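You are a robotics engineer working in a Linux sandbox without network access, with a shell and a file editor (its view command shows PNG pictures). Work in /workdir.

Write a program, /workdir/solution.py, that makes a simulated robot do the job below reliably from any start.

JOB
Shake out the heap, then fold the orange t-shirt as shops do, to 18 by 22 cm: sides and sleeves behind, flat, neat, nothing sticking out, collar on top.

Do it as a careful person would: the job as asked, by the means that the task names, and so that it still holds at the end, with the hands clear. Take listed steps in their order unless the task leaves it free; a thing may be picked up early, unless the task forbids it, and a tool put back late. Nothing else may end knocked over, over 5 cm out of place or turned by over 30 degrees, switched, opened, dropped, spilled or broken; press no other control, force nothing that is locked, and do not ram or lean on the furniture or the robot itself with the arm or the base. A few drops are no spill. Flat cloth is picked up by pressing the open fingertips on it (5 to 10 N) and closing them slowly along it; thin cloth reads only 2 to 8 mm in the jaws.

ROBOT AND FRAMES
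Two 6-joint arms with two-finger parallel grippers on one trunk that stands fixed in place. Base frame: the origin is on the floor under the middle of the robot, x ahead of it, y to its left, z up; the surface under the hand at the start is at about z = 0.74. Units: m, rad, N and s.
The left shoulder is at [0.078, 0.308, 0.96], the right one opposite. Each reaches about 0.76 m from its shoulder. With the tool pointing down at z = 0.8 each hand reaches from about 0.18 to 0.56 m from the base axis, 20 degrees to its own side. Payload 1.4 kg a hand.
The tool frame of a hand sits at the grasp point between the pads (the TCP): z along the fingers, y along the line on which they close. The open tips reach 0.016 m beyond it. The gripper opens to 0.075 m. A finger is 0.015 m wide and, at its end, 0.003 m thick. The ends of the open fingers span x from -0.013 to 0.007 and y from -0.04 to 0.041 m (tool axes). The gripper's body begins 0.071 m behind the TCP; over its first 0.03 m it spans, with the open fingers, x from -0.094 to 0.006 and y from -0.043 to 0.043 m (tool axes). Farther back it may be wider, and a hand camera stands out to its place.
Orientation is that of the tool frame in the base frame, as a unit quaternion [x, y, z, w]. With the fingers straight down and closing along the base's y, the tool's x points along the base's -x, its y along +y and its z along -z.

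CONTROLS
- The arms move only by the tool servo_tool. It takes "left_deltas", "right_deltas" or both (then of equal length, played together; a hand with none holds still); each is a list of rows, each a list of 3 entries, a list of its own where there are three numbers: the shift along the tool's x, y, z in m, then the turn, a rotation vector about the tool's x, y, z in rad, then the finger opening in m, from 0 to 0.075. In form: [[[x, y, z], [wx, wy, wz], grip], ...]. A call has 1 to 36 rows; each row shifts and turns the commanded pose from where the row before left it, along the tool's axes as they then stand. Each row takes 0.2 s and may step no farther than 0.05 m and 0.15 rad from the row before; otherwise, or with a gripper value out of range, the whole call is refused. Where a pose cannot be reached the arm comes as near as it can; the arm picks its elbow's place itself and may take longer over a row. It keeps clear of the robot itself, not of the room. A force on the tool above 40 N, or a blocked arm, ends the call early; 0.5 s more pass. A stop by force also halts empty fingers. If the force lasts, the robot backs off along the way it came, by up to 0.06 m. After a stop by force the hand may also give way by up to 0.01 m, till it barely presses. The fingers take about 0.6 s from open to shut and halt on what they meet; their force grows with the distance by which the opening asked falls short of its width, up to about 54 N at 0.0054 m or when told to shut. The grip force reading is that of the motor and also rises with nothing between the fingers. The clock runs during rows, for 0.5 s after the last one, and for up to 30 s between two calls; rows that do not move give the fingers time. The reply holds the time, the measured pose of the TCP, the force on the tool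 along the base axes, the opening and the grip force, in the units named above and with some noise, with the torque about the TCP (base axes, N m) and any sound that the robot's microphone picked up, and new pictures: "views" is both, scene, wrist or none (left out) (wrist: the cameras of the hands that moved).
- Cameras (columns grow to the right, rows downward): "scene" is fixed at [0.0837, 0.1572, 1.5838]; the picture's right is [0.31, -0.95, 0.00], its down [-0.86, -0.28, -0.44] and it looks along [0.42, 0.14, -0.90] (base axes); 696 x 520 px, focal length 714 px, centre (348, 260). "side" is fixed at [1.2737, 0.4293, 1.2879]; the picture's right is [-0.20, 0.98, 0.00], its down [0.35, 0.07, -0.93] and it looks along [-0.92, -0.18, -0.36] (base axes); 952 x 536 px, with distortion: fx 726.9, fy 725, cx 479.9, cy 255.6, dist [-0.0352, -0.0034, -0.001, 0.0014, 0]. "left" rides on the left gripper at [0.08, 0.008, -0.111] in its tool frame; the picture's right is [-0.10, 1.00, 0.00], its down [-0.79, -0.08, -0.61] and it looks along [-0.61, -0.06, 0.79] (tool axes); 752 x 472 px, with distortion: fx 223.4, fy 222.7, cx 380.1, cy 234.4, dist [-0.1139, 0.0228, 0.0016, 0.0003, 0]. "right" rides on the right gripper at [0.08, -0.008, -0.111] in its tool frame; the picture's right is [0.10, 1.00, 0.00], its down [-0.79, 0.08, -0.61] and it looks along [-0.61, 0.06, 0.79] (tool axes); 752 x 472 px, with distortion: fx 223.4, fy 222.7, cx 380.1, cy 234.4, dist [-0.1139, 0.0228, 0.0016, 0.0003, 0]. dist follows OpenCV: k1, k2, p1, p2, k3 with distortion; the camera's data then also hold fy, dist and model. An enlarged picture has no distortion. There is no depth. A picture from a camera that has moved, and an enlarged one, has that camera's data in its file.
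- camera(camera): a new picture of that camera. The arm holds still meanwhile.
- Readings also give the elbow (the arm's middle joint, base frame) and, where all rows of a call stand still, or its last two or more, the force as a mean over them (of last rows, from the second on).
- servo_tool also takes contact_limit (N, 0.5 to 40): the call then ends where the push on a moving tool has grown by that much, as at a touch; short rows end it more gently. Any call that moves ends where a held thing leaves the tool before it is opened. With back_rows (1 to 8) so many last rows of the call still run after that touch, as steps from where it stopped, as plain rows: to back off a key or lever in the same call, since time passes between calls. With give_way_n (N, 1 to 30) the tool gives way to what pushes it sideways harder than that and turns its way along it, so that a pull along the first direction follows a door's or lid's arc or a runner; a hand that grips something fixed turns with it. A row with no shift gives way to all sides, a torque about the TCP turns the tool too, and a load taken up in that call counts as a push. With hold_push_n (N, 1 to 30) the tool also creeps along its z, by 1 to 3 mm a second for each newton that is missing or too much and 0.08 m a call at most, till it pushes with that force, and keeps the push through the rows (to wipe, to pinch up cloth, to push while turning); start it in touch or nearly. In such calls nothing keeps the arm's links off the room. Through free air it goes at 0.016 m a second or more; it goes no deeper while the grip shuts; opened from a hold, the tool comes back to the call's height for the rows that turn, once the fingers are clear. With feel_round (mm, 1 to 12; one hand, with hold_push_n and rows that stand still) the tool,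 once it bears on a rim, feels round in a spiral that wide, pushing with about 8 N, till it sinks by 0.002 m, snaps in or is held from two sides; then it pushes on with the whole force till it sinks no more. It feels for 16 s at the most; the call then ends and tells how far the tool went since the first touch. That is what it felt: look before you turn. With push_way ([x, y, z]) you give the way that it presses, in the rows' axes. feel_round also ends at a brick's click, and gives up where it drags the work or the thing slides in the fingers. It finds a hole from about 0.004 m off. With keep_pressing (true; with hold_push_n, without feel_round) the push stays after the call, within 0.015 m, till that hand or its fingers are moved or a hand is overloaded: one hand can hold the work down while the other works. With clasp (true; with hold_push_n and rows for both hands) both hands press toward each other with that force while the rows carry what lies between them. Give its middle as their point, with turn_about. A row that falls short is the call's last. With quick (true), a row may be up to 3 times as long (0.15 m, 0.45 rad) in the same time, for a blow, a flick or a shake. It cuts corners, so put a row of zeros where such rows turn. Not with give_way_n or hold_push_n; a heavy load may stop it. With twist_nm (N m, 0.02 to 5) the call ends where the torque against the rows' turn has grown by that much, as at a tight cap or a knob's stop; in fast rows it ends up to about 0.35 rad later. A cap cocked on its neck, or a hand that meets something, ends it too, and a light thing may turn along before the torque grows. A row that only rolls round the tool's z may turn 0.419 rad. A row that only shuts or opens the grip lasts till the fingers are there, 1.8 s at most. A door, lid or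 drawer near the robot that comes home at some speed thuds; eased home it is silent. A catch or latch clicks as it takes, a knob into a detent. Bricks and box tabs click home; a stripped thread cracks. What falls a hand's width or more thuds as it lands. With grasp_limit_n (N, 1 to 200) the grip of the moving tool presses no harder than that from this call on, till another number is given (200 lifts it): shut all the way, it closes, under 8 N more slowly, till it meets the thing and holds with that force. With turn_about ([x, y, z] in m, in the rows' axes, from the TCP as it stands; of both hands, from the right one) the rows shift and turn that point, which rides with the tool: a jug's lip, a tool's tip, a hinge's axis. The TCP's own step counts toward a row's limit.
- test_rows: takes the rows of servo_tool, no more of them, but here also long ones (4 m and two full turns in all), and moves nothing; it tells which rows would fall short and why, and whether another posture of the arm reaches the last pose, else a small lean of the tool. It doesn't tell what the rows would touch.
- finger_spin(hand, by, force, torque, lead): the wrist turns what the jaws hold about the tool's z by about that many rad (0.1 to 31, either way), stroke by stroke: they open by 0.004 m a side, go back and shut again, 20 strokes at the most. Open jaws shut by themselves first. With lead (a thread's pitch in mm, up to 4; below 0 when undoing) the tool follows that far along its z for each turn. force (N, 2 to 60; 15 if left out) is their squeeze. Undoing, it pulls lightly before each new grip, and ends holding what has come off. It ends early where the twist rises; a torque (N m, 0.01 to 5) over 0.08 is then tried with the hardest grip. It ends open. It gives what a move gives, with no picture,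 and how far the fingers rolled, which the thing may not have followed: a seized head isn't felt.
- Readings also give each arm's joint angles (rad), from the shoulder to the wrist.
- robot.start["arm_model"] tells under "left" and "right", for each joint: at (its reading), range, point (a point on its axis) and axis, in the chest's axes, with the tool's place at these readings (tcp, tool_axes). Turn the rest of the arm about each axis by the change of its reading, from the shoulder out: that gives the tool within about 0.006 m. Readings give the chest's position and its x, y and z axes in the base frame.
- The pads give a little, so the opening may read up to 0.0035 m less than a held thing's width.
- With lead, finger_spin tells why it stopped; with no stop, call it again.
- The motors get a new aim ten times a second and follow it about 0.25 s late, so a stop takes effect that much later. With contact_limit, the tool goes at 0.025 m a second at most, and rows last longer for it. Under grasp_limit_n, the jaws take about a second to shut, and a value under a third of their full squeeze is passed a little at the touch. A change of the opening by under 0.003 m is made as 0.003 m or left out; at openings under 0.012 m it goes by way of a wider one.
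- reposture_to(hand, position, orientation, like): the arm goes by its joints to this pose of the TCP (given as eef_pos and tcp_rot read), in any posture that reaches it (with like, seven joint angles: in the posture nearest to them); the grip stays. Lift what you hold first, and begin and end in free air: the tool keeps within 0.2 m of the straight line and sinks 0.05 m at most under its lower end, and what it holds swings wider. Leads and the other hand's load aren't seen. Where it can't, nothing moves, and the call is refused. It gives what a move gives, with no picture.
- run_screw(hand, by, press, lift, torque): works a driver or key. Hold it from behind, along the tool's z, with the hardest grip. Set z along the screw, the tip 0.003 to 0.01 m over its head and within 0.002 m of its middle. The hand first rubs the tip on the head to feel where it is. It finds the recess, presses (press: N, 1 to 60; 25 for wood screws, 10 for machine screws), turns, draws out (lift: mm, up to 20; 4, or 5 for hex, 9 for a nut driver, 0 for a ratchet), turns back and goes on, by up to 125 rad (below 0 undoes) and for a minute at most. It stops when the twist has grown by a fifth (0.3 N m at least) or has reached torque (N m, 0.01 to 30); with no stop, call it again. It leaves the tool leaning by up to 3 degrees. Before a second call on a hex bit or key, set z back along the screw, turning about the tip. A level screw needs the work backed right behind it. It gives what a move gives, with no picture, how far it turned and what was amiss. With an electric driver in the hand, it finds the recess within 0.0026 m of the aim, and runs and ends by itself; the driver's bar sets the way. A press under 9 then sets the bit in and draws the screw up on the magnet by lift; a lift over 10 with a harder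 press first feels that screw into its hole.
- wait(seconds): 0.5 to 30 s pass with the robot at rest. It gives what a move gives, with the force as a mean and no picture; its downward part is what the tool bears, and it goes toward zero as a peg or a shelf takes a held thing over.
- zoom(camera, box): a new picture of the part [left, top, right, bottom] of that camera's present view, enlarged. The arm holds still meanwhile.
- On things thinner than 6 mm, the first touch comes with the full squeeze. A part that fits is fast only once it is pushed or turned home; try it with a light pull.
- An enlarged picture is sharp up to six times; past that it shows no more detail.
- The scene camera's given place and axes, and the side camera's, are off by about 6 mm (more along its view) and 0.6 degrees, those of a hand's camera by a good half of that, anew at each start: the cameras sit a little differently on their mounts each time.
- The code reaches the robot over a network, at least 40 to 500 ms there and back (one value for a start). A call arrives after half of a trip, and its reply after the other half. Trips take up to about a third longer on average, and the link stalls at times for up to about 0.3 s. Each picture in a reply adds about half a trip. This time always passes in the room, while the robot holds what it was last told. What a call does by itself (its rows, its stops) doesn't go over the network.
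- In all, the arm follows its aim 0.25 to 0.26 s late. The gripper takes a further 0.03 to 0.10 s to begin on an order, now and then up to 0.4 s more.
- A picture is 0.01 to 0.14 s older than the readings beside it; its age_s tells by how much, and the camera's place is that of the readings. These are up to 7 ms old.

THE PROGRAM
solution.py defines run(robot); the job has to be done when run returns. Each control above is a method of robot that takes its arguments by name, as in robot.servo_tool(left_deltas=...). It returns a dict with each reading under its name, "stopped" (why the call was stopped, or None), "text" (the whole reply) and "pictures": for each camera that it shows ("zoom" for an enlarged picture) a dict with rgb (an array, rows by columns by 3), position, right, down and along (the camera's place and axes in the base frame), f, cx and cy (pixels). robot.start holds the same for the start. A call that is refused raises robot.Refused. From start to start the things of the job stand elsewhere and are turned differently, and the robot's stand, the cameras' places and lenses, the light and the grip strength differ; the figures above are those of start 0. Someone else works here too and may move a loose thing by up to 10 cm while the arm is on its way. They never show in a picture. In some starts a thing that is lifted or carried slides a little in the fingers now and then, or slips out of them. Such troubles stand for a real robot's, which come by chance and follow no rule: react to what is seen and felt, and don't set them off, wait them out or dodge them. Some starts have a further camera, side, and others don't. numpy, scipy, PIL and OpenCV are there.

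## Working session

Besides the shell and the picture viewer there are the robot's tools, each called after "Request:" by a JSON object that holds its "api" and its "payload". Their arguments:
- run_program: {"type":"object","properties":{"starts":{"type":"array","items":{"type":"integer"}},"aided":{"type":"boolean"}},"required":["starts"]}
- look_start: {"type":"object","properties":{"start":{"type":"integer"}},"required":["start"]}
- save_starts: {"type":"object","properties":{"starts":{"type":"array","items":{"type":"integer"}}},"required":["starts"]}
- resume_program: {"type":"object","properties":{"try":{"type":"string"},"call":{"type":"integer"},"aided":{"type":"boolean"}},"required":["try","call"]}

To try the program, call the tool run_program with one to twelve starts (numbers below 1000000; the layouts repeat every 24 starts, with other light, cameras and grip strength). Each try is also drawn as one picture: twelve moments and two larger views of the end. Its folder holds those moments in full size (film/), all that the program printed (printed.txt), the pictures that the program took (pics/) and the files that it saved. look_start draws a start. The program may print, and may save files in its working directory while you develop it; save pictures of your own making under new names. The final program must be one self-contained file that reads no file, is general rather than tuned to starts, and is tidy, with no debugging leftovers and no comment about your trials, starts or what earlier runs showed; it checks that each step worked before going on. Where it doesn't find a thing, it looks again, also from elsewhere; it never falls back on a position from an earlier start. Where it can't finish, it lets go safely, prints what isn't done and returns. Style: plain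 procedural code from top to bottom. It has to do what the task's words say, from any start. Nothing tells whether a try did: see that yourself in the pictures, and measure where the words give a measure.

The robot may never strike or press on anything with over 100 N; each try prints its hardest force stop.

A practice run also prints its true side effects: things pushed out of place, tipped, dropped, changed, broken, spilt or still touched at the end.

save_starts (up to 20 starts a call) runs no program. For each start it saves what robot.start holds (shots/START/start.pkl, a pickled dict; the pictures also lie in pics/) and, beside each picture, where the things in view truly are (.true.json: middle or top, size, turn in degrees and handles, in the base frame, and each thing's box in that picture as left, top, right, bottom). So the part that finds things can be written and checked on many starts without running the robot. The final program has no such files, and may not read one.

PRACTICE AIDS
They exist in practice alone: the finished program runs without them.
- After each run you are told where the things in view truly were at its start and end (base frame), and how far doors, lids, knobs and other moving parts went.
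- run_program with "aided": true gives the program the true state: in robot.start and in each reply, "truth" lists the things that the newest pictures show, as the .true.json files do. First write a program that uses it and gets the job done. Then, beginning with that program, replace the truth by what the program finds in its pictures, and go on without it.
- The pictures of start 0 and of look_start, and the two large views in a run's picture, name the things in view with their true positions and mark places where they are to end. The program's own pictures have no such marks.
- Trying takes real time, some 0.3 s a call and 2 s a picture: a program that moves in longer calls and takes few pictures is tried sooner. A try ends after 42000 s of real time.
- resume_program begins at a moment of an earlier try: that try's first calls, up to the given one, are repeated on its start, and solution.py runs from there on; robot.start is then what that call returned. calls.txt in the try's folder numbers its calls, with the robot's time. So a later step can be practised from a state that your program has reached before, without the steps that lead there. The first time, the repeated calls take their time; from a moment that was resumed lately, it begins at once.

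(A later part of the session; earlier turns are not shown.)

Request:
{"api": "run_program", "payload": {"starts": [136,137,138,139,140,141,142,143,148,149,151,158], "aided": true}}

```text
start 136: the program ran to its end; ended at 464 s after 206 calls; force stops 0; side effects: boat tee is still touched; picture: runs/033_start136/film.png
truly, at the start (base frame, m): orange t-shirt middle [0.473, 0.269, 0.772], its own corners (two of the hem, then the upper outer ends) [[0.394, 0.265, 0.741], [0.466, 0.273, 0.741], [0.522, 0.171, 0.741], [0.418, 0.346, 0.741]], the middle of its top edge [0.557, 0.247, 0.745], 21% lying open; red mailer left inner wall middle [0.39, -0.258, 0.741], turned to 0.0 degrees (shut 90.0, open 0.0); red mailer left wall top middle [0.39, -0.293, 0.741], turned to 0.0 degrees (shut 90.0, open 0.0); red mailer left front ear middle [0.305, -0.341, 0.741], turned to -0.0 degrees (shut 90.0, open 0.0); red mailer left outer wall middle [0.39, -0.329, 0.741], turned to -0.0 degrees (shut 90.0, open 0.0)
truly, at the end (base frame, m): orange t-shirt middle [0.394, 0.33, 1.036], its own corners (two of the hem, then the upper outer ends) [[0.312, 0.114, 0.92], [0.419, 0.133, 1.175], [0.523, 0.435, 1.096], [0.298, 0.43, 0.845]], the middle of its top edge [0.407, 0.512, 1.054], 37% lying open
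truly, parts that move: red mailer left inner wall turns from 90 (shut) to 0 (open) degrees: 0 at the start, 0 to 0 on the way, 0 at the end; red mailer left wall top turns from 90 (shut) to 0 (open) degrees: 0 at the start, 0 to 0 on the way, 0 at the end; red mailer left front ear turns from 90 (shut) to 0 (open) degrees: -0 at the start, -0 to -0 on the way, -0 at the end; red mailer left outer wall turns from 90 (shut) to 0 (open) degrees: -0 at the start, -0 to -0 on the way, -0 at the end; red mailer left back ear turns from 90 (shut) to 0 (open) degrees: 0 at the start, 0 to 0 on the way, 0 at the end; red mailer front wall turns from 90 (shut) to 0 (open) degrees: 0 at the start, 0 to 0 on the way, 0 at the end; red mailer left lid wing turns from 90 (shut) to 0 (open) degrees: 0 at the start, 0 to 0 on the way, 0 at the end; red mailer back wall turns from 90 (shut) to 0 (open) degrees: -0 at the start, -0 to -0 on the way, -0 at the end

start 137: the program ran to its end; ended at 192 s after 84 calls; force stops 0; side effects: none; picture: runs/033_start137/film.png
truly, at the start (base frame, m): orange t-shirt middle [0.373, 0.319, 0.772], its own corners (two of the hem, then the upper outer ends) [[0.294, 0.315, 0.741], [0.366, 0.324, 0.741], [0.422, 0.221, 0.741], [0.318, 0.396, 0.741]], the middle of its top edge [0.457, 0.297, 0.745], 21% lying open; red mailer left inner wall middle [0.29, -0.208, 0.741], turned to 0.0 degrees (shut 90.0, open 0.0); red mailer left wall top middle [0.29, -0.243, 0.741], turned to 0.0 degrees (shut 90.0, open 0.0); red mailer left outer wall middle [0.29, -0.279, 0.741], turned to -0.0 degrees (shut 90.0, open 0.0); red mailer left front ear middle [0.205, -0.291, 0.741], turned to -0.0 degrees (shut 90.0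, open 0.0); enamel basin middle [0.618, -0.012, 0.78], turned -84.0 degrees; red mailer left back ear middle [0.375, -0.291, 0.741], turned to 0.0 degrees (shut 90.0, open 0.0)
truly, at the end (base frame, m): orange t-shirt middle [0.32, -0.027, 0.753], its own corners (two of the hem, then the upper outer ends) [[0.384, -0.139, 0.746], [0.296, -0.076, 0.744], [0.374, -0.053, 0.76], [0.277, -0.051, 0.753]], the middle of its top edge [0.314, -0.124, 0.746], 25% lying open; red mailer left inner wall middle [0.29, -0.208, 0.741], turned to 0.0 degrees (shut 90.0, open 0.0); red mailer left wall top middle [0.29, -0.243, 0.741], turned to 0.0 degrees (shut 90.0, open 0.0); red mailer left outer wall middle [0.29, -0.279, 0.741], turned to -0.0 degrees (shut 90.0, open 0.0); enamel basin middle [0.618, -0.012, 0.78], turned -84.0 degrees; red mailer left front ear middle [0.205, -0.291, 0.741], turned to -0.0 degrees (shut 90.0, open 0.0); red mailer left lid wing middle [0.461, -0.299, 0.741], turned to 0.0 degrees (shut 90.0, open 0.0)
truly, parts that move: red mailer left inner wall turns from 90 (shut) to 0 (open) degrees: 0 at the start, 0 to 0 on the way, 0 at the end; red mailer left wall top turns from 90 (shut) to 0 (open) degrees: 0 at the start, 0 to 0 on the way, 0 at the end; red mailer left outer wall turns from 90 (shut) to 0 (open) degrees: -0 at the start, -0 to -0 on the way, -0 at the end; red mailer left front ear turns from 90 (shut) to 0 (open) degrees: -0 at the start, -0 to -0 on the way, -0 at the end; red mailer left back ear turns from 90 (shut) to 0 (open) degrees: 0 at the start, 0 to 0 on the way, 0 at the end; red mailer left lid wing turns from 90 (shut) to 0 (open) degrees: 0 at the start, 0 to 0 on the way, 0 at the end; red mailer back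 wall turns from 90 (shut) to 0 (open) degrees: -0 at the start, -0 to -0 on the way, -0 at the end; red mailer front wall turns from 90 (shut) to 0 (open) degrees: 0 at the start, 0 to 0 on the way, 0 at the end
The shirt is shaken out and folded to 0.18 by 0.22 m.

start 138: the program ran to its end; ended at 494 s after 202 calls; force stops 0; side effects: boat tee is still touched; picture: runs/033_start138/film.png
truly, at the start (base frame, m): orange t-shirt middle [0.373, 0.319, 0.772], its own corners (two of the hem, then the upper outer ends) [[0.294, 0.315, 0.741], [0.366, 0.324, 0.741], [0.422, 0.221, 0.741], [0.318, 0.396, 0.741]], the middle of its top edge [0.457, 0.297, 0.745], 21% lying open; red mailer left back ear middle [0.375, -0.291, 0.741], turned to 0.0 degrees (shut 90.0, open 0.0); red mailer left lid wing middle [0.461, -0.299, 0.741], turned to 0.0 degrees (shut 90.0, open 0.0); red mailer back wall middle [0.377, -0.4, 0.741], turned to -0.0 degrees (shut 90.0, open 0.0); red mailer left outer wall middle [0.29, -0.279, 0.741], turned to -0.0 degrees (shut 90.0, open 0.0); red mailer lid middle [0.461, -0.4, 0.741], turned to -0.0 degrees (shut 90.0, open 0.0); red mailer left wall top middle [0.29, -0.243, 0.741], turned to 0.0 degrees (shut 90.0, open 0.0); red mailer left inner wall middle [0.29, -0.208, 0.741], turned to 0.0 degrees (shut 90.0, open 0.0); red mailer middle [0.29, -0.4, 0.741], turned -90.0 degrees; red mailer tuck flap middle [0.543, -0.4, 0.741], turned to -0.0 degrees (shut 90.0, open 0.0); red mailer left front ear middle [0.205, -0.291, 0.741], turned to -0.0 degrees (shut 90.0, open 0.0); red mailer right back ear middle [0.375, -0.509, 0.741], turned to 0.0 degrees (shut 90.0, open 0.0); red mailer right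 lid wing middle [0.461, -0.501, 0.741], turned to 0.0 degrees (shut 90.0, open 0.0); red mailer front wall middle [0.204, -0.4, 0.741], turned to 0.0 degrees (shut 90.0, open 0.0); red mailer right outer wall middle [0.29, -0.521, 0.741], turned to -0.0 degrees (shut 90.0, open 0.0); leaflet middle [0.679, -0.43, 0.873], turned -90.0 degrees
truly, at the end (base frame, m): orange t-shirt middle [0.386, 0.306, 1.064], its own corners (two of the hem, then the upper outer ends) [[0.394, 0.118, 1.168], [0.316, 0.114, 1.015], [0.252, 0.349, 0.929], [0.503, 0.409, 1.083]], the middle of its top edge [0.372, 0.493, 1.071], 39% lying open
truly, parts that move: red mailer left back ear turns from 90 (shut) to 0 (open) degrees: 0 at the start, 0 to 0 on the way, 0 at the end; red mailer left lid wing turns from 90 (shut) to 0 (open) degrees: 0 at the start, 0 to 0 on the way, 0 at the end; red mailer back wall turns from 90 (shut) to 0 (open) degrees: -0 at the start, -0 to -0 on the way, -0 at the end; red mailer left outer wall turns from 90 (shut) to 0 (open) degrees: -0 at the start, -0 to -0 on the way, -0 at the end; red mailer lid turns from 90 (shut) to 0 (open) degrees: -0 at the start, -0 to -0 on the way, -0 at the end; red mailer left wall top turns from 90 (shut) to 0 (open) degrees: 0 at the start, 0 to 0 on the way, 0 at the end; red mailer left inner wall turns from 90 (shut) to 0 (open) degrees: 0 at the start, 0 to 0 on the way, 0 at the end; red mailer tuck flap turns from 90 (shut) to 0 (open) degrees: -0 at the start, -0 to -0 on the way, -0 at the end

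start 139: the program ran to its end; ended at 212 s after 85 calls; force stops 0; side effects: none; picture: runs/033_start139/film.png
truly, at the start (base frame, m): orange t-shirt middle [0.373, 0.319, 0.772], its own corners (two of the hem, then the upper outer ends) [[0.294, 0.315, 0.741], [0.366, 0.324, 0.741], [0.422, 0.221, 0.741], [0.318, 0.396, 0.741]], the middle of its top edge [0.457, 0.297, 0.745], 21% lying open; red mailer left inner wall middle [0.29, -0.208, 0.741], turned to 0.0 degrees (shut 90.0, open 0.0); red mailer left wall top middle [0.29, -0.243, 0.741], turned to 0.0 degrees (shut 90.0, open 0.0); enamel basin middle [0.594, -0.006, 0.78], turned -78.0 degrees; red mailer left outer wall middle [0.29, -0.279, 0.741], turned to -0.0 degrees (shut 90.0, open 0.0); red mailer left front ear middle [0.205, -0.291, 0.741], turned to -0.0 degrees (shut 90.0, open 0.0); red mailer left back ear middle [0.375, -0.291, 0.741], turned to 0.0 degrees (shut 90.0, open 0.0)
truly, at the end (base frame, m): orange t-shirt middle [0.33, -0.023, 0.753], its own corners (two of the hem, then the upper outer ends) [[0.389, -0.142, 0.758], [0.277, -0.092, 0.746], [0.381, -0.05, 0.759], [0.279, -0.019, 0.749]], the middle of its top edge [0.323, -0.119, 0.761], 25% lying open; red mailer left inner wall middle [0.29, -0.208, 0.741], turned to 0.0 degrees (shut 90.0, open 0.0); red mailer left wall top middle [0.29, -0.243, 0.741], turned to 0.0 degrees (shut 90.0, open 0.0); enamel basin middle [0.597, -0.005, 0.78], turned -78.0 degrees; red mailer left outer wall middle [0.29, -0.279, 0.741], turned to -0.0 degrees (shut 90.0, open 0.0); red mailer left back ear middle [0.375, -0.291, 0.741], turned to 0.0 degrees (shut 90.0, open 0.0); red mailer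 left front ear middle [0.205, -0.291, 0.741], turned to -0.0 degrees (shut 90.0, open 0.0); red mailer left lid wing middle [0.461, -0.299, 0.741], turned to 0.0 degrees (shut 90.0, open 0.0)
truly, parts that move: red mailer left inner wall turns from 90 (shut) to 0 (open) degrees: 0 at the start, 0 to 0 on the way, 0 at the end; red mailer left wall top turns from 90 (shut) to 0 (open) degrees: 0 at the start, 0 to 0 on the way, 0 at the end; red mailer left outer wall turns from 90 (shut) to 0 (open) degrees: -0 at the start, -0 to -0 on the way, -0 at the end; red mailer left front ear turns from 90 (shut) to 0 (open) degrees: -0 at the start, -0 to -0 on the way, -0 at the end; red mailer left back ear turns from 90 (shut) to 0 (open) degrees: 0 at the start, 0 to 0 on the way, 0 at the end; red mailer left lid wing turns from 90 (shut) to 0 (open) degrees: 0 at the start, 0 to 0 on the way, 0 at the end; red mailer back wall turns from 90 (shut) to 0 (open) degrees: -0 at the start, -0 to -0 on the way, -0 at the end; red mailer front wall turns from 90 (shut) to 0 (open) degrees: 0 at the start, 0 to 0 on the way, 0 at the end
The shirt is shaken out and folded to 0.19 by 0.22 m.

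start 140: the program ran to its end; ended at 203 s after 82 calls; force stops 0; side effects: none; picture: runs/033_start140/film.png
truly, at the start (base frame, m): orange t-shirt middle [0.367, 0.251, 0.772], its own corners (two of the hem, then the upper outer ends) [[0.446, 0.255, 0.741], [0.374, 0.246, 0.741], [0.318, 0.349, 0.741], [0.422, 0.174, 0.741]], the middle of its top edge [0.283, 0.273, 0.745], 20% lying open; red mailer left inner wall middle [0.29, -0.258, 0.741], turned to 0.0 degrees (shut 90.0, open 0.0); red mailer left wall top middle [0.29, -0.293, 0.741], turned to 0.0 degrees (shut 90.0, open 0.0); enamel basin middle [0.616, -0.065, 0.78], turned -86.0 degrees; red mailer left outer wall middle [0.29, -0.329, 0.741], turned to -0.0 degrees (shut 90.0, open 0.0); red mailer left front ear middle [0.205, -0.341, 0.741], turned to -0.0 degrees (shut 90.0, open 0.0); red mailer left back ear middle [0.375, -0.341, 0.741], turned to 0.0 degrees (shut 90.0, open 0.0)
truly, at the end (base frame, m): orange t-shirt middle [0.325, -0.032, 0.753], its own corners (two of the hem, then the upper outer ends) [[0.404, -0.154, 0.761], [0.29, -0.094, 0.746], [0.367, -0.073, 0.75], [0.292, -0.015, 0.754]], the middle of its top edge [0.323, -0.124, 0.746], 27% lying open; red mailer left inner wall middle [0.29, -0.258, 0.741], turned to 0.0 degrees (shut 90.0, open 0.0); enamel basin middle [0.616, -0.065, 0.78], turned -86.0 degrees; red mailer left outer wall middle [0.29, -0.329, 0.741], turned to -0.0 degrees (shut 90.0, open 0.0); red mailer left back ear middle [0.375, -0.341, 0.741], turned to 0.0 degrees (shut 90.0, open 0.0); red mailer left lid wing middle [0.461, -0.349, 0.741], turned to 0.0 degrees (shut 90.0, open 0.0)
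truly, parts that move: red mailer left inner wall turns from 90 (shut) to 0 (open) degrees: 0 at the start, 0 to 0 on the way, 0 at the end; red mailer left wall top turns from 90 (shut) to 0 (open) degrees: 0 at the start, 0 to 0 on the way, 0 at the end; red mailer left outer wall turns from 90 (shut) to 0 (open) degrees: -0 at the start, -0 to -0 on the way, -0 at the end; red mailer left front ear turns from 90 (shut) to 0 (open) degrees: -0 at the start, -0 to -0 on the way, -0 at the end; red mailer left back ear turns from 90 (shut) to 0 (open) degrees: 0 at the start, 0 to 0 on the way, 0 at the end; red mailer left lid wing turns from 90 (shut) to 0 (open) degrees: 0 at the start, 0 to 0 on the way, 0 at the end; red mailer back wall turns from 90 (shut) to 0 (open) degrees: -0 at the start, -0 to -0 on the way, -0 at the end; red mailer front wall turns from 90 (shut) to 0 (open) degrees: 0 at the start, 0 to 0 on the way, 0 at the end
The shirt is shaken out and folded to 0.19 by 0.23 m.

start 141: the program ran to its end; ended at 221 s after 88 calls; force stops 0; side effects: none; picture: runs/033_start141/film.png
truly, at the start (base frame, m): orange t-shirt middle [0.417, 0.251, 0.772], its own corners (two of the hem, then the upper outer ends) [[0.496, 0.255, 0.741], [0.424, 0.246, 0.741], [0.368, 0.349, 0.741], [0.472, 0.174, 0.741]], the middle of its top edge [0.333, 0.273, 0.745], 20% lying open; red mailer left inner wall middle [0.34, -0.258, 0.741], turned to 0.0 degrees (shut 90.0, open 0.0); red mailer left wall top middle [0.34, -0.293, 0.741], turned to 0.0 degrees (shut 90.0, open 0.0); red mailer left outer wall middle [0.34, -0.329, 0.741], turned to -0.0 degrees (shut 90.0, open 0.0); red mailer left front ear middle [0.255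, -0.341, 0.741], turned to -0.0 degrees (shut 90.0, open 0.0)
truly, at the end (base frame, m): orange t-shirt middle [0.334, -0.013, 0.752], its own corners (two of the hem, then the upper outer ends) [[0.39, -0.133, 0.758], [0.287, -0.108, 0.746], [0.388, -0.037, 0.754], [0.305, -0.025, 0.748]], the middle of its top edge [0.318, -0.108, 0.748], 28% lying open; red mailer left inner wall middle [0.34, -0.258, 0.741], turned to 0.0 degrees (shut 90.0, open 0.0); red mailer left wall top middle [0.34, -0.293, 0.741], turned to 0.0 degrees (shut 90.0, open 0.0); red mailer left outer wall middle [0.34, -0.329, 0.741], turned to -0.0 degrees (shut 90.0, open 0.0); red mailer left front ear middle [0.255, -0.341, 0.741], turned to -0.0 degrees (shut 90.0, open 0.0); red mailer left back ear middle [0.425, -0.341, 0.741], turned to 0.0 degrees (shut 90.0, open 0.0); enamel basin middle [0.69, -0.09, 0.78], turned -90.0 degrees; red mailer left lid wing middle [0.511, -0.349, 0.741], turned to 0.0 degrees (shut 90.0, open 0.0)
truly, parts that move: red mailer left inner wall turns from 90 (shut) to 0 (open) degrees: 0 at the start, 0 to 0 on the way, 0 at the end; red mailer left wall top turns from 90 (shut) to 0 (open) degrees: 0 at the start, 0 to 0 on the way, 0 at the end; red mailer left outer wall turns from 90 (shut) to 0 (open) degrees: -0 at the start, -0 to -0 on the way, -0 at the end; red mailer left front ear turns from 90 (shut) to 0 (open) degrees: -0 at the start, -0 to -0 on the way, -0 at the end; red mailer left back ear turns from 90 (shut) to 0 (open) degrees: 0 at the start, 0 to 0 on the way, 0 at the end; red mailer left lid wing turns from 90 (shut) to 0 (open) degrees: 0 at the start, 0 to 0 on the way, 0 at the end; red mailer front wall turns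 from 90 (shut) to 0 (open) degrees: 0 at the start, 0 to 0 on the way, 0 at the end; red mailer back wall turns from 90 (shut) to 0 (open) degrees: -0 at the start, -0 to -0 on the way, -0 at the end
The shirt is shaken out and folded to 0.20 by 0.22 m.

start 142: the program ran to its end; ended at 267 s after 106 calls; force stops 0; side effects: none; picture: runs/033_start142/film.png
truly, at the start (base frame, m): orange t-shirt middle [0.373, 0.269, 0.772], its own corners (two of the hem, then the upper outer ends) [[0.294, 0.265, 0.741], [0.366, 0.274, 0.741], [0.422, 0.171, 0.741], [0.318, 0.346, 0.741]], the middle of its top edge [0.457, 0.247, 0.745], 21% lying open; red mailer left inner wall middle [0.29, -0.258, 0.741], turned to 0.0 degrees (shut 90.0, open 0.0); enamel basin middle [0.602, -0.046, 0.78], turned -76.0 degrees; red mailer left wall top middle [0.29, -0.293, 0.741], turned to 0.0 degrees (shut 90.0, open 0.0); red mailer left outer wall middle [0.29, -0.329, 0.741], turned to -0.0 degrees (shut 90.0, open 0.0); red mailer left front ear middle [0.205, -0.341, 0.741], turned to -0.0 degrees (shut 90.0, open 0.0)
truly, at the end (base frame, m): orange t-shirt middle [0.329, -0.039, 0.753], its own corners (two of the hem, then the upper outer ends) [[0.386, -0.144, 0.759], [0.276, -0.093, 0.747], [0.385, -0.045, 0.768], [0.3, -0.035, 0.748]], the middle of its top edge [0.324, -0.156, 0.742], 27% lying open; red mailer left inner wall middle [0.29, -0.258, 0.741], turned to 0.0 degrees (shut 90.0, open 0.0); enamel basin middle [0.602, -0.046, 0.78], turned -76.0 degrees; red mailer left wall top middle [0.29, -0.293, 0.741], turned to 0.0 degrees (shut 90.0, open 0.0); red mailer left outer wall middle [0.29, -0.329, 0.741], turned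 to -0.0 degrees (shut 90.0, open 0.0); red mailer left back ear middle [0.375, -0.341, 0.741], turned to 0.0 degrees (shut 90.0, open 0.0); red mailer left front ear middle [0.205, -0.341, 0.741], turned to -0.0 degrees (shut 90.0, open 0.0); red mailer left lid wing middle [0.461, -0.349, 0.741], turned to 0.0 degrees (shut 90.0, open 0.0)
truly, parts that move: red mailer left inner wall turns from 90 (shut) to 0 (open) degrees: 0 at the start, 0 to 0 on the way, 0 at the end; red mailer left wall top turns from 90 (shut) to 0 (open) degrees: 0 at the start, 0 to 0 on the way, 0 at the end; red mailer left outer wall turns from 90 (shut) to 0 (open) degrees: -0 at the start, -0 to -0 on the way, -0 at the end; red mailer left front ear turns from 90 (shut) to 0 (open) degrees: -0 at the start, -0 to -0 on the way, -0 at the end; red mailer left back ear turns from 90 (shut) to 0 (open) degrees: 0 at the start, 0 to 0 on the way, 0 at the end; red mailer left lid wing turns from 90 (shut) to 0 (open) degrees: 0 at the start, 0 to 0 on the way, 0 at the end; red mailer back wall turns from 90 (shut) to 0 (open) degrees: -0 at the start, -0 to -0 on the way, -0 at the end; red mailer front wall turns from 90 (shut) to 0 (open) degrees: 0 at the start, 0 to 0 on the way, 0 at the end
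The shirt is shaken out and folded to 0.18 by 0.23 m.

start 143: the program ran to its end; ended at 485 s after 193 calls; force stops 0; side effects: boat tee is still touched; picture: runs/033_start143/film.png
truly, at the start (base frame, m): orange t-shirt middle [0.367, 0.351, 0.772], its own corners (two of the hem, then the upper outer ends) [[0.446, 0.355, 0.741], [0.374, 0.346, 0.741], [0.318, 0.449, 0.741], [0.422, 0.274, 0.741]], the middle of its top edge [0.283, 0.373, 0.745], 20% lying open; red mailer back wall middle [0.377, -0.35, 0.741], turned to -0.0 degrees (shut 90.0, open 0.0); red mailer left back ear middle [0.375, -0.241, 0.741], turned to 0.0 degrees (shut 90.0, open 0.0); red mailer lid middle [0.461, -0.35, 0.741], turned to -0.0 degrees (shut 90.0, open 0.0); red mailer left lid wing middle [0.461, -0.249, 0.741], turned to 0.0 degrees (shut 90.0, open 0.0); red mailer middle [0.29, -0.35, 0.741], turned -90.0 degrees; red mailer left outer wall middle [0.29, -0.229, 0.741], turned to -0.0 degrees (shut 90.0, open 0.0); red mailer left wall top middle [0.29, -0.193, 0.741], turned to 0.0 degrees (shut 90.0, open 0.0); red mailer tuck flap middle [0.543, -0.35, 0.741], turned to -0.0 degrees (shut 90.0, open 0.0); red mailer right back ear middle [0.375, -0.459, 0.741], turned to 0.0 degrees (shut 90.0, open 0.0); red mailer right lid wing middle [0.461, -0.451, 0.741], turned to 0.0 degrees (shut 90.0, open 0.0); red mailer left inner wall middle [0.29, -0.158, 0.741], turned to 0.0 degrees (shut 90.0, open 0.0); red mailer front wall middle [0.204, -0.35, 0.741], turned to 0.0 degrees (shut 90.0, open 0.0); red mailer right outer wall middle [0.29, -0.471, 0.741], turned to -0.0 degrees (shut 90.0, open 0.0); red mailer left front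 ear middle [0.205, -0.241, 0.741], turned to -0.0 degrees (shut 90.0, open 0.0); red mailer right wall top middle [0.29, -0.507, 0.741], turned to 0.0 degrees (shut 90.0, open 0.0)
truly, at the end (base frame, m): orange t-shirt middle [0.33, -0.041, 0.752], its own corners (two of the hem, then the upper outer ends) [[0.397, -0.131, 0.759], [0.28, -0.1, 0.746], [0.39, -0.074, 0.758], [0.289, -0.057, 0.75]], the middle of its top edge [0.308, -0.149, 0.745], 28% lying open; red mailer left inner wall middle [0.29, -0.158, 0.741], turned to 0.0 degrees (shut 90.0, open 0.0); red mailer left wall top middle [0.29, -0.193, 0.741], turned to 0.0 degrees (shut 90.0, open 0.0); red mailer left outer wall middle [0.29, -0.229, 0.741], turned to -0.0 degrees (shut 90.0, open 0.0); red mailer left back ear middle [0.375, -0.241, 0.741], turned to 0.0 degrees (shut 90.0, open 0.0); red mailer left front ear middle [0.205, -0.241, 0.741], turned to -0.0 degrees (shut 90.0, open 0.0); red mailer left lid wing middle [0.461, -0.249, 0.741], turned to 0.0 degrees (shut 90.0, open 0.0); red mailer middle [0.29, -0.35, 0.741], turned -90.0 degrees; red mailer back wall middle [0.377, -0.35, 0.741], turned to -0.0 degrees (shut 90.0, open 0.0); red mailer front wall middle [0.204, -0.35, 0.741], turned to -0.0 degrees (shut 90.0, open 0.0); red mailer lid middle [0.461, -0.35, 0.741], turned to 0.0 degrees (shut 90.0, open 0.0); enamel basin middle [0.598, 0.039, 0.78], turned -81.0 degrees; red mailer tuck flap middle [0.543, -0.35, 0.741], turned to 0.0 degrees (shut 90.0, open 0.0); red mailer right back ear middle [0.375, -0.459, 0.741], turned to -0.0 degrees (shut 90.0, open 0.0); red mailer right outer wall middle [0.29, -0.471, 0.741], turned to -0.0 degrees (shut 90.0, open 0.0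); red mailer right front ear middle [0.205, -0.459, 0.741], turned to -0.0 degrees (shut 90.0, open 0.0)
truly, parts that move: red mailer back wall turns from 90 (shut) to 0 (open) degrees: -0 at the start, -0 to -0 on the way, -0 at the end; red mailer left back ear turns from 90 (shut) to 0 (open) degrees: 0 at the start, 0 to 0 on the way, 0 at the end; red mailer lid turns from 90 (shut) to 0 (open) degrees: -0 at the start, -0 to -0 on the way, 0 at the end; red mailer left lid wing turns from 90 (shut) to 0 (open) degrees: 0 at the start, 0 to 0 on the way, 0 at the end; red mailer left outer wall turns from 90 (shut) to 0 (open) degrees: -0 at the start, -0 to -0 on the way, -0 at the end; red mailer left wall top turns from 90 (shut) to 0 (open) degrees: 0 at the start, 0 to 0 on the way, 0 at the end; red mailer tuck flap turns from 90 (shut) to 0 (open) degrees: -0 at the start, -0 to -0 on the way, 0 at the end; red mailer right back ear turns from 90 (shut) to 0 (open) degrees: 0 at the start, 0 to 0 on the way, -0 at the end

start 148: the program ran to its end; ended at 312 s after 145 calls; force stops 0; side effects: none; picture: runs/033_start148/film.png
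truly, at the start (base frame, m): orange t-shirt middle [0.367, 0.401, 0.772], its own corners (two of the hem, then the upper outer ends) [[0.446, 0.405, 0.741], [0.374, 0.396, 0.741], [0.318, 0.499, 0.741], [0.422, 0.324, 0.741]], the middle of its top edge [0.283, 0.423, 0.745], 20% lying open; red mailer left inner wall middle [0.29, -0.108, 0.741], turned to 0.0 degrees (shut 90.0, open 0.0); red mailer left wall top middle [0.29, -0.143, 0.741], turned to 0.0 degrees (shut 90.0, open 0.0); red mailer left outer wall middle [0.29, -0.179, 0.741], turned to -0.0 degrees (shut 90.0, open 0.0); red mailer left front ear middle [0.205, -0.191, 0.741], turned to -0.0 degrees (shut 90.0, open 0.0); red mailer left back ear middle [0.375, -0.191, 0.741], turned to 0.0 degrees (shut 90.0, open 0.0); red mailer left lid wing middle [0.461, -0.199, 0.741], turned to 0.0 degrees (shut 90.0, open 0.0); red mailer middle [0.29, -0.3, 0.741], turned -90.0 degrees; red mailer front wall middle [0.204, -0.3, 0.741], turned to 0.0 degrees (shut 90.0, open 0.0); red mailer back wall middle [0.377, -0.3, 0.741], turned to -0.0 degrees (shut 90.0, open 0.0); enamel basin middle [0.608, 0.073, 0.78], turned -80.0 degrees; red mailer lid middle [0.461, -0.3, 0.741], turned to -0.0 degrees (shut 90.0, open 0.0)
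truly, at the end (base frame, m): orange t-shirt middle [0.327, -0.019, 0.753], its own corners (two of the hem, then the upper outer ends) [[0.41, -0.134, 0.747], [0.291, -0.093, 0.748], [0.377, -0.056, 0.758], [0.297, -0.005, 0.749]], the middle of its top edge [0.341, -0.117, 0.75], 28% lying open; red mailer left inner wall middle [0.29, -0.108, 0.741], turned to 0.0 degrees (shut 90.0, open 0.0); red mailer left wall top middle [0.29, -0.143, 0.741], turned to -0.0 degrees (shut 90.0, open 0.0); red mailer left outer wall middle [0.29, -0.179, 0.741], turned to -0.0 degrees (shut 90.0, open 0.0); red mailer left back ear middle [0.375, -0.191, 0.741], turned to 0.0 degrees (shut 90.0, open 0.0); red mailer left front ear middle [0.205, -0.191, 0.741], turned to -0.0 degrees (shut 90.0, open 0.0); red mailer left lid wing middle [0.461, -0.199, 0.741], turned to 0.0 degrees (shut 90.0, open 0.0); red mailer middle [0.29, -0.3, 0.741], turned -90.0 degrees; red mailer back wall middle [0.377, -0.3, 0.741], turned to -0.0 degrees (shut 90.0, open 0.0); enamel basin middle [0.611, 0.07, 0.78], turned -79.0 degrees; red mailer front wall middle [0.204, -0.3, 0.741], turned to -0.0 degrees (shut 90.0, open 0.0); red mailer lid middle [0.461, -0.3, 0.741], turned to 0.0 degrees (shut 90.0, open 0.0); red mailer tuck flap middle [0.543, -0.3, 0.741], turned to 0.0 degrees (shut 90.0, open 0.0)
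truly, parts that move: red mailer left inner wall turns from 90 (shut) to 0 (open) degrees: 0 at the start, 0 to 0 on the way, 0 at the end; red mailer left wall top turns from 90 (shut) to 0 (open) degrees: 0 at the start, 0 to 0 on the way, -0 at the end; red mailer left outer wall turns from 90 (shut) to 0 (open) degrees: -0 at the start, -0 to -0 on the way, -0 at the end; red mailer left front ear turns from 90 (shut) to 0 (open) degrees: -0 at the start, -0 to -0 on the way, -0 at the end; red mailer left back ear turns from 90 (shut) to 0 (open) degrees: 0 at the start, 0 to 0 on the way, 0 at the end; red mailer left lid wing turns from 90 (shut) to 0 (open) degrees: 0 at the start, 0 to 0 on the way, 0 at the end; red mailer front wall turns from 90 (shut) to 0 (open) degrees: 0 at the start, 0 to 0 on the way, -0 at the end; red mailer back wall turns from 90 (shut) to 0 (open) degrees: -0 at the start, -0 to -0 on the way, -0 at the end
The shirt is shaken out and folded to 0.19 by 0.22 m.

start 149: the program ran to its end; ended at 221 s after 93 calls; force stops 0; side effects: none; picture: runs/033_start149/film.png
truly, at the start (base frame, m): orange t-shirt middle [0.373, 0.369, 0.772], its own corners (two of the hem, then the upper outer ends) [[0.294, 0.365, 0.741], [0.366, 0.374, 0.741], [0.422, 0.271, 0.741], [0.318, 0.446, 0.741]], the middle of its top edge [0.457, 0.347, 0.745], 21% lying open; red mailer back wall middle [0.377, -0.35, 0.741], turned to -0.0 degrees (shut 90.0, open 0.0); red mailer left back ear middle [0.375, -0.241, 0.741], turned to 0.0 degrees (shut 90.0, open 0.0); red mailer lid middle [0.461, -0.35, 0.741], turned to -0.0 degrees (shut 90.0, open 0.0); red mailer left lid wing middle [0.461, -0.249, 0.741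], turned to 0.0 degrees (shut 90.0, open 0.0); red mailer middle [0.29, -0.35, 0.741], turned -90.0 degrees; red mailer left outer wall middle [0.29, -0.229, 0.741], turned to -0.0 degrees (shut 90.0, open 0.0); red mailer left wall top middle [0.29, -0.193, 0.741], turned to 0.0 degrees (shut 90.0, open 0.0); red mailer tuck flap middle [0.543, -0.35, 0.741], turned to -0.0 degrees (shut 90.0, open 0.0); red mailer right back ear middle [0.375, -0.459, 0.741], turned to 0.0 degrees (shut 90.0, open 0.0); red mailer right lid wing middle [0.461, -0.451, 0.741], turned to 0.0 degrees (shut 90.0, open 0.0); red mailer left inner wall middle [0.29, -0.158, 0.741], turned to 0.0 degrees (shut 90.0, open 0.0); red mailer front wall middle [0.204, -0.35, 0.741], turned to 0.0 degrees (shut 90.0, open 0.0); red mailer right outer wall middle [0.29, -0.471, 0.741], turned to -0.0 degrees (shut 90.0, open 0.0); red mailer left front ear middle [0.205, -0.241, 0.741], turned to -0.0 degrees (shut 90.0, open 0.0); red mailer right wall top middle [0.29, -0.507, 0.741], turned to 0.0 degrees (shut 90.0, open 0.0)
truly, at the end (base frame, m): orange t-shirt middle [0.331, -0.03, 0.753], its own corners (two of the hem, then the upper outer ends) [[0.386, -0.135, 0.748], [0.292, -0.078, 0.745], [0.399, -0.057, 0.768], [0.281, -0.041, 0.749]], the middle of its top edge [0.348, -0.135, 0.76], 26% lying open; red mailer left inner wall middle [0.29, -0.158, 0.741], turned to 0.0 degrees (shut 90.0, open 0.0); red mailer left wall top middle [0.29, -0.193, 0.741], turned to 0.0 degrees (shut 90.0, open 0.0); red mailer left outer wall middle [0.29, -0.229, 0.741], turned to -0.0 degrees (shut 90.0, open 0.0); red mailer left back ear middle [0.375, -0.241, 0.741], turned to 0.0 degrees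 (shut 90.0, open 0.0); red mailer left front ear middle [0.205, -0.241, 0.741], turned to -0.0 degrees (shut 90.0, open 0.0); red mailer left lid wing middle [0.461, -0.249, 0.741], turned to 0.0 degrees (shut 90.0, open 0.0); enamel basin middle [0.613, 0.067, 0.78], turned -92.0 degrees; red mailer middle [0.29, -0.35, 0.741], turned -90.0 degrees; red mailer back wall middle [0.377, -0.35, 0.741], turned to -0.0 degrees (shut 90.0, open 0.0); red mailer front wall middle [0.204, -0.35, 0.741], turned to -0.0 degrees (shut 90.0, open 0.0); red mailer lid middle [0.461, -0.35, 0.741], turned to 0.0 degrees (shut 90.0, open 0.0)
truly, parts that move: red mailer back wall turns from 90 (shut) to 0 (open) degrees: -0 at the start, -0 to -0 on the way, -0 at the end; red mailer left back ear turns from 90 (shut) to 0 (open) degrees: 0 at the start, 0 to 0 on the way, 0 at the end; red mailer lid turns from 90 (shut) to 0 (open) degrees: -0 at the start, -0 to -0 on the way, 0 at the end; red mailer left lid wing turns from 90 (shut) to 0 (open) degrees: 0 at the start, 0 to 0 on the way, 0 at the end; red mailer left outer wall turns from 90 (shut) to 0 (open) degrees: -0 at the start, -0 to -0 on the way, -0 at the end; red mailer left wall top turns from 90 (shut) to 0 (open) degrees: 0 at the start, 0 to 0 on the way, 0 at the end; red mailer tuck flap turns from 90 (shut) to 0 (open) degrees: -0 at the start, -0 to -0 on the way, 0 at the end; red mailer right back ear turns from 90 (shut) to 0 (open) degrees: 0 at the start, 0 to 0 on the way, -0 at the end
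The shirt is shaken out and folded to 0.19 by 0.23 m.

start 151: the program ran to its end; ended at 181 s after 78 calls; force stops 0; side effects: none; picture: runs/033_start151/film.png
truly, at the start (base frame, m): orange t-shirt middle [0.367, 0.401, 0.772], its own corners (two of the hem, then the upper outer ends) [[0.446, 0.405, 0.741], [0.374, 0.396, 0.741], [0.318, 0.499, 0.741], [0.422, 0.324, 0.741]], the middle of its top edge [0.283, 0.423, 0.745], 20% lying open; red mailer left inner wall middle [0.29, -0.108, 0.741], turned to 0.0 degrees (shut 90.0, open 0.0); red mailer left wall top middle [0.29, -0.143, 0.741], turned to 0.0 degrees (shut 90.0, open 0.0); red mailer left outer wall middle [0.29, -0.179, 0.741], turned to -0.0 degrees (shut 90.0, open 0.0); red mailer left front ear middle [0.205, -0.191, 0.741], turned to -0.0 degrees (shut 90.0, open 0.0); red mailer left back ear middle [0.375, -0.191, 0.741], turned to 0.0 degrees (shut 90.0, open 0.0); red mailer left lid wing middle [0.461, -0.199, 0.741], turned to 0.0 degrees (shut 90.0, open 0.0); enamel basin middle [0.61, 0.116, 0.78], turned -80.0 degrees; red mailer middle [0.29, -0.3, 0.741], turned -90.0 degrees; red mailer front wall middle [0.204, -0.3, 0.741], turned to 0.0 degrees (shut 90.0, open 0.0); red mailer back wall middle [0.377, -0.3, 0.741], turned to -0.0 degrees (shut 90.0, open 0.0)
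truly, at the end (base frame, m): orange t-shirt middle [0.327, -0.024, 0.752], its own corners (two of the hem, then the upper outer ends) [[0.417, -0.139, 0.758], [0.275, -0.095, 0.748], [0.389, -0.051, 0.75], [0.294, -0.019, 0.749]], the middle of its top edge [0.312, -0.131, 0.75], 28% lying open; red mailer left inner wall middle [0.29, -0.108, 0.741], turned to 0.0 degrees (shut 90.0, open 0.0); red mailer left wall top middle [0.29, -0.143, 0.741], turned to -0.0 degrees (shut 90.0, open 0.0); red mailer left outer wall middle [0.29, -0.179, 0.741], turned to -0.0 degrees (shut 90.0, open 0.0); red mailer left back ear middle [0.375, -0.191, 0.741], turned to 0.0 degrees (shut 90.0, open 0.0); red mailer left front ear middle [0.205, -0.191, 0.741], turned to -0.0 degrees (shut 90.0, open 0.0); red mailer left lid wing middle [0.461, -0.199, 0.741], turned to 0.0 degrees (shut 90.0, open 0.0); red mailer middle [0.29, -0.3, 0.741], turned -90.0 degrees; red mailer back wall middle [0.377, -0.3, 0.741], turned to -0.0 degrees (shut 90.0, open 0.0); enamel basin middle [0.61, 0.116, 0.78], turned -80.0 degrees; red mailer front wall middle [0.204, -0.3, 0.741], turned to -0.0 degrees (shut 90.0, open 0.0); red mailer lid middle [0.461, -0.3, 0.741], turned to 0.0 degrees (shut 90.0, open 0.0); red mailer tuck flap middle [0.543, -0.3, 0.741], turned to 0.0 degrees (shut 90.0, open 0.0)
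truly, parts that move: red mailer left inner wall turns from 90 (shut) to 0 (open) degrees: 0 at the start, 0 to 0 on the way, 0 at the end; red mailer left wall top turns from 90 (shut) to 0 (open) degrees: 0 at the start, 0 to 0 on the way, -0 at the end; red mailer left outer wall turns from 90 (shut) to 0 (open) degrees: -0 at the start, -0 to -0 on the way, -0 at the end; red mailer left front ear turns from 90 (shut) to 0 (open) degrees: -0 at the start, -0 to -0 on the way, -0 at the end; red mailer left back ear turns from 90 (shut) to 0 (open) degrees: 0 at the start, 0 to 0 on the way, 0 at the end; red mailer left lid wing turns from 90 (shut) to 0 (open) degrees: 0 at the start, 0 to 0 on the way, 0 at the end; red mailer front wall turns from 90 (shut) to 0 (open) degrees: 0 at the start, 0 to 0 on the way, -0 at the end; red mailer back wall turns from 90 (shut) to 0 (open) degrees: -0 at the start, -0 to -0 on the way, -0 at the end
The shirt is shaken out and folded to 0.20 by 0.22 m.

start 158: the program ran to its end; ended at 205 s after 83 calls; force stops 0; side effects: none; picture: runs/033_start158/film.png
truly, at the start (base frame, m): orange t-shirt middle [0.423, 0.269, 0.772], its own corners (two of the hem, then the upper outer ends) [[0.344, 0.265, 0.741], [0.416, 0.274, 0.741], [0.472, 0.171, 0.741], [0.368, 0.346, 0.741]], the middle of its top edge [0.507, 0.247, 0.745], 21% lying open; red mailer left inner wall middle [0.34, -0.258, 0.741], turned to 0.0 degrees (shut 90.0, open 0.0); red mailer left wall top middle [0.34, -0.293, 0.741], turned to 0.0 degrees (shut 90.0, open 0.0); red mailer left outer wall middle [0.34, -0.329, 0.741], turned to -0.0 degrees (shut 90.0, open 0.0); red mailer left front ear middle [0.255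, -0.341, 0.741], turned to -0.0 degrees (shut 90.0, open 0.0); enamel basin middle [0.646, -0.064, 0.78], turned -92.0 degrees
truly, at the end (base frame, m): orange t-shirt middle [0.322, -0.029, 0.753], its own corners (two of the hem, then the upper outer ends) [[0.379, -0.127, 0.747], [0.286, -0.107, 0.746], [0.376, -0.077, 0.765], [0.267, -0.045, 0.749]], the middle of its top edge [0.313, -0.139, 0.754], 25% lying open; red mailer left inner wall middle [0.34, -0.258, 0.741], turned to 0.0 degrees (shut 90.0, open 0.0); red mailer left wall top middle [0.34, -0.293, 0.741], turned to 0.0 degrees (shut 90.0, open 0.0); red mailer left outer wall middle [0.34, -0.329, 0.741], turned to -0.0 degrees (shut 90.0, open 0.0); enamel basin middle [0.646, -0.064, 0.78], turned -92.0 degrees; red mailer left front ear middle [0.255, -0.341, 0.741], turned to -0.0 degrees (shut 90.0, open 0.0)
truly, parts that move: red mailer left inner wall turns from 90 (shut) to 0 (open) degrees: 0 at the start, 0 to 0 on the way, 0 at the end; red mailer left wall top turns from 90 (shut) to 0 (open) degrees: 0 at the start, 0 to 0 on the way, 0 at the end; red mailer left outer wall turns from 90 (shut) to 0 (open) degrees: -0 at the start, -0 to -0 on the way, -0 at the end; red mailer left front ear turns from 90 (shut) to 0 (open) degrees: -0 at the start, -0 to -0 on the way, -0 at the end; red mailer left back ear turns from 90 (shut) to 0 (open) degrees: 0 at the start, 0 to 0 on the way, 0 at the end; red mailer left lid wing turns from 90 (shut) to 0 (open) degrees: 0 at the start, 0 to 0 on the way, 0 at the end; red mailer front wall turns from 90 (shut) to 0 (open) degrees: 0 at the start, 0 to 0 on the way, 0 at the end; red mailer back wall turns from 90 (shut) to 0 (open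) degrees: -0 at the start, -0 to -0 on the way, -0 at the end
The shirt is shaken out and folded to 0.18 by 0.23 m.
```

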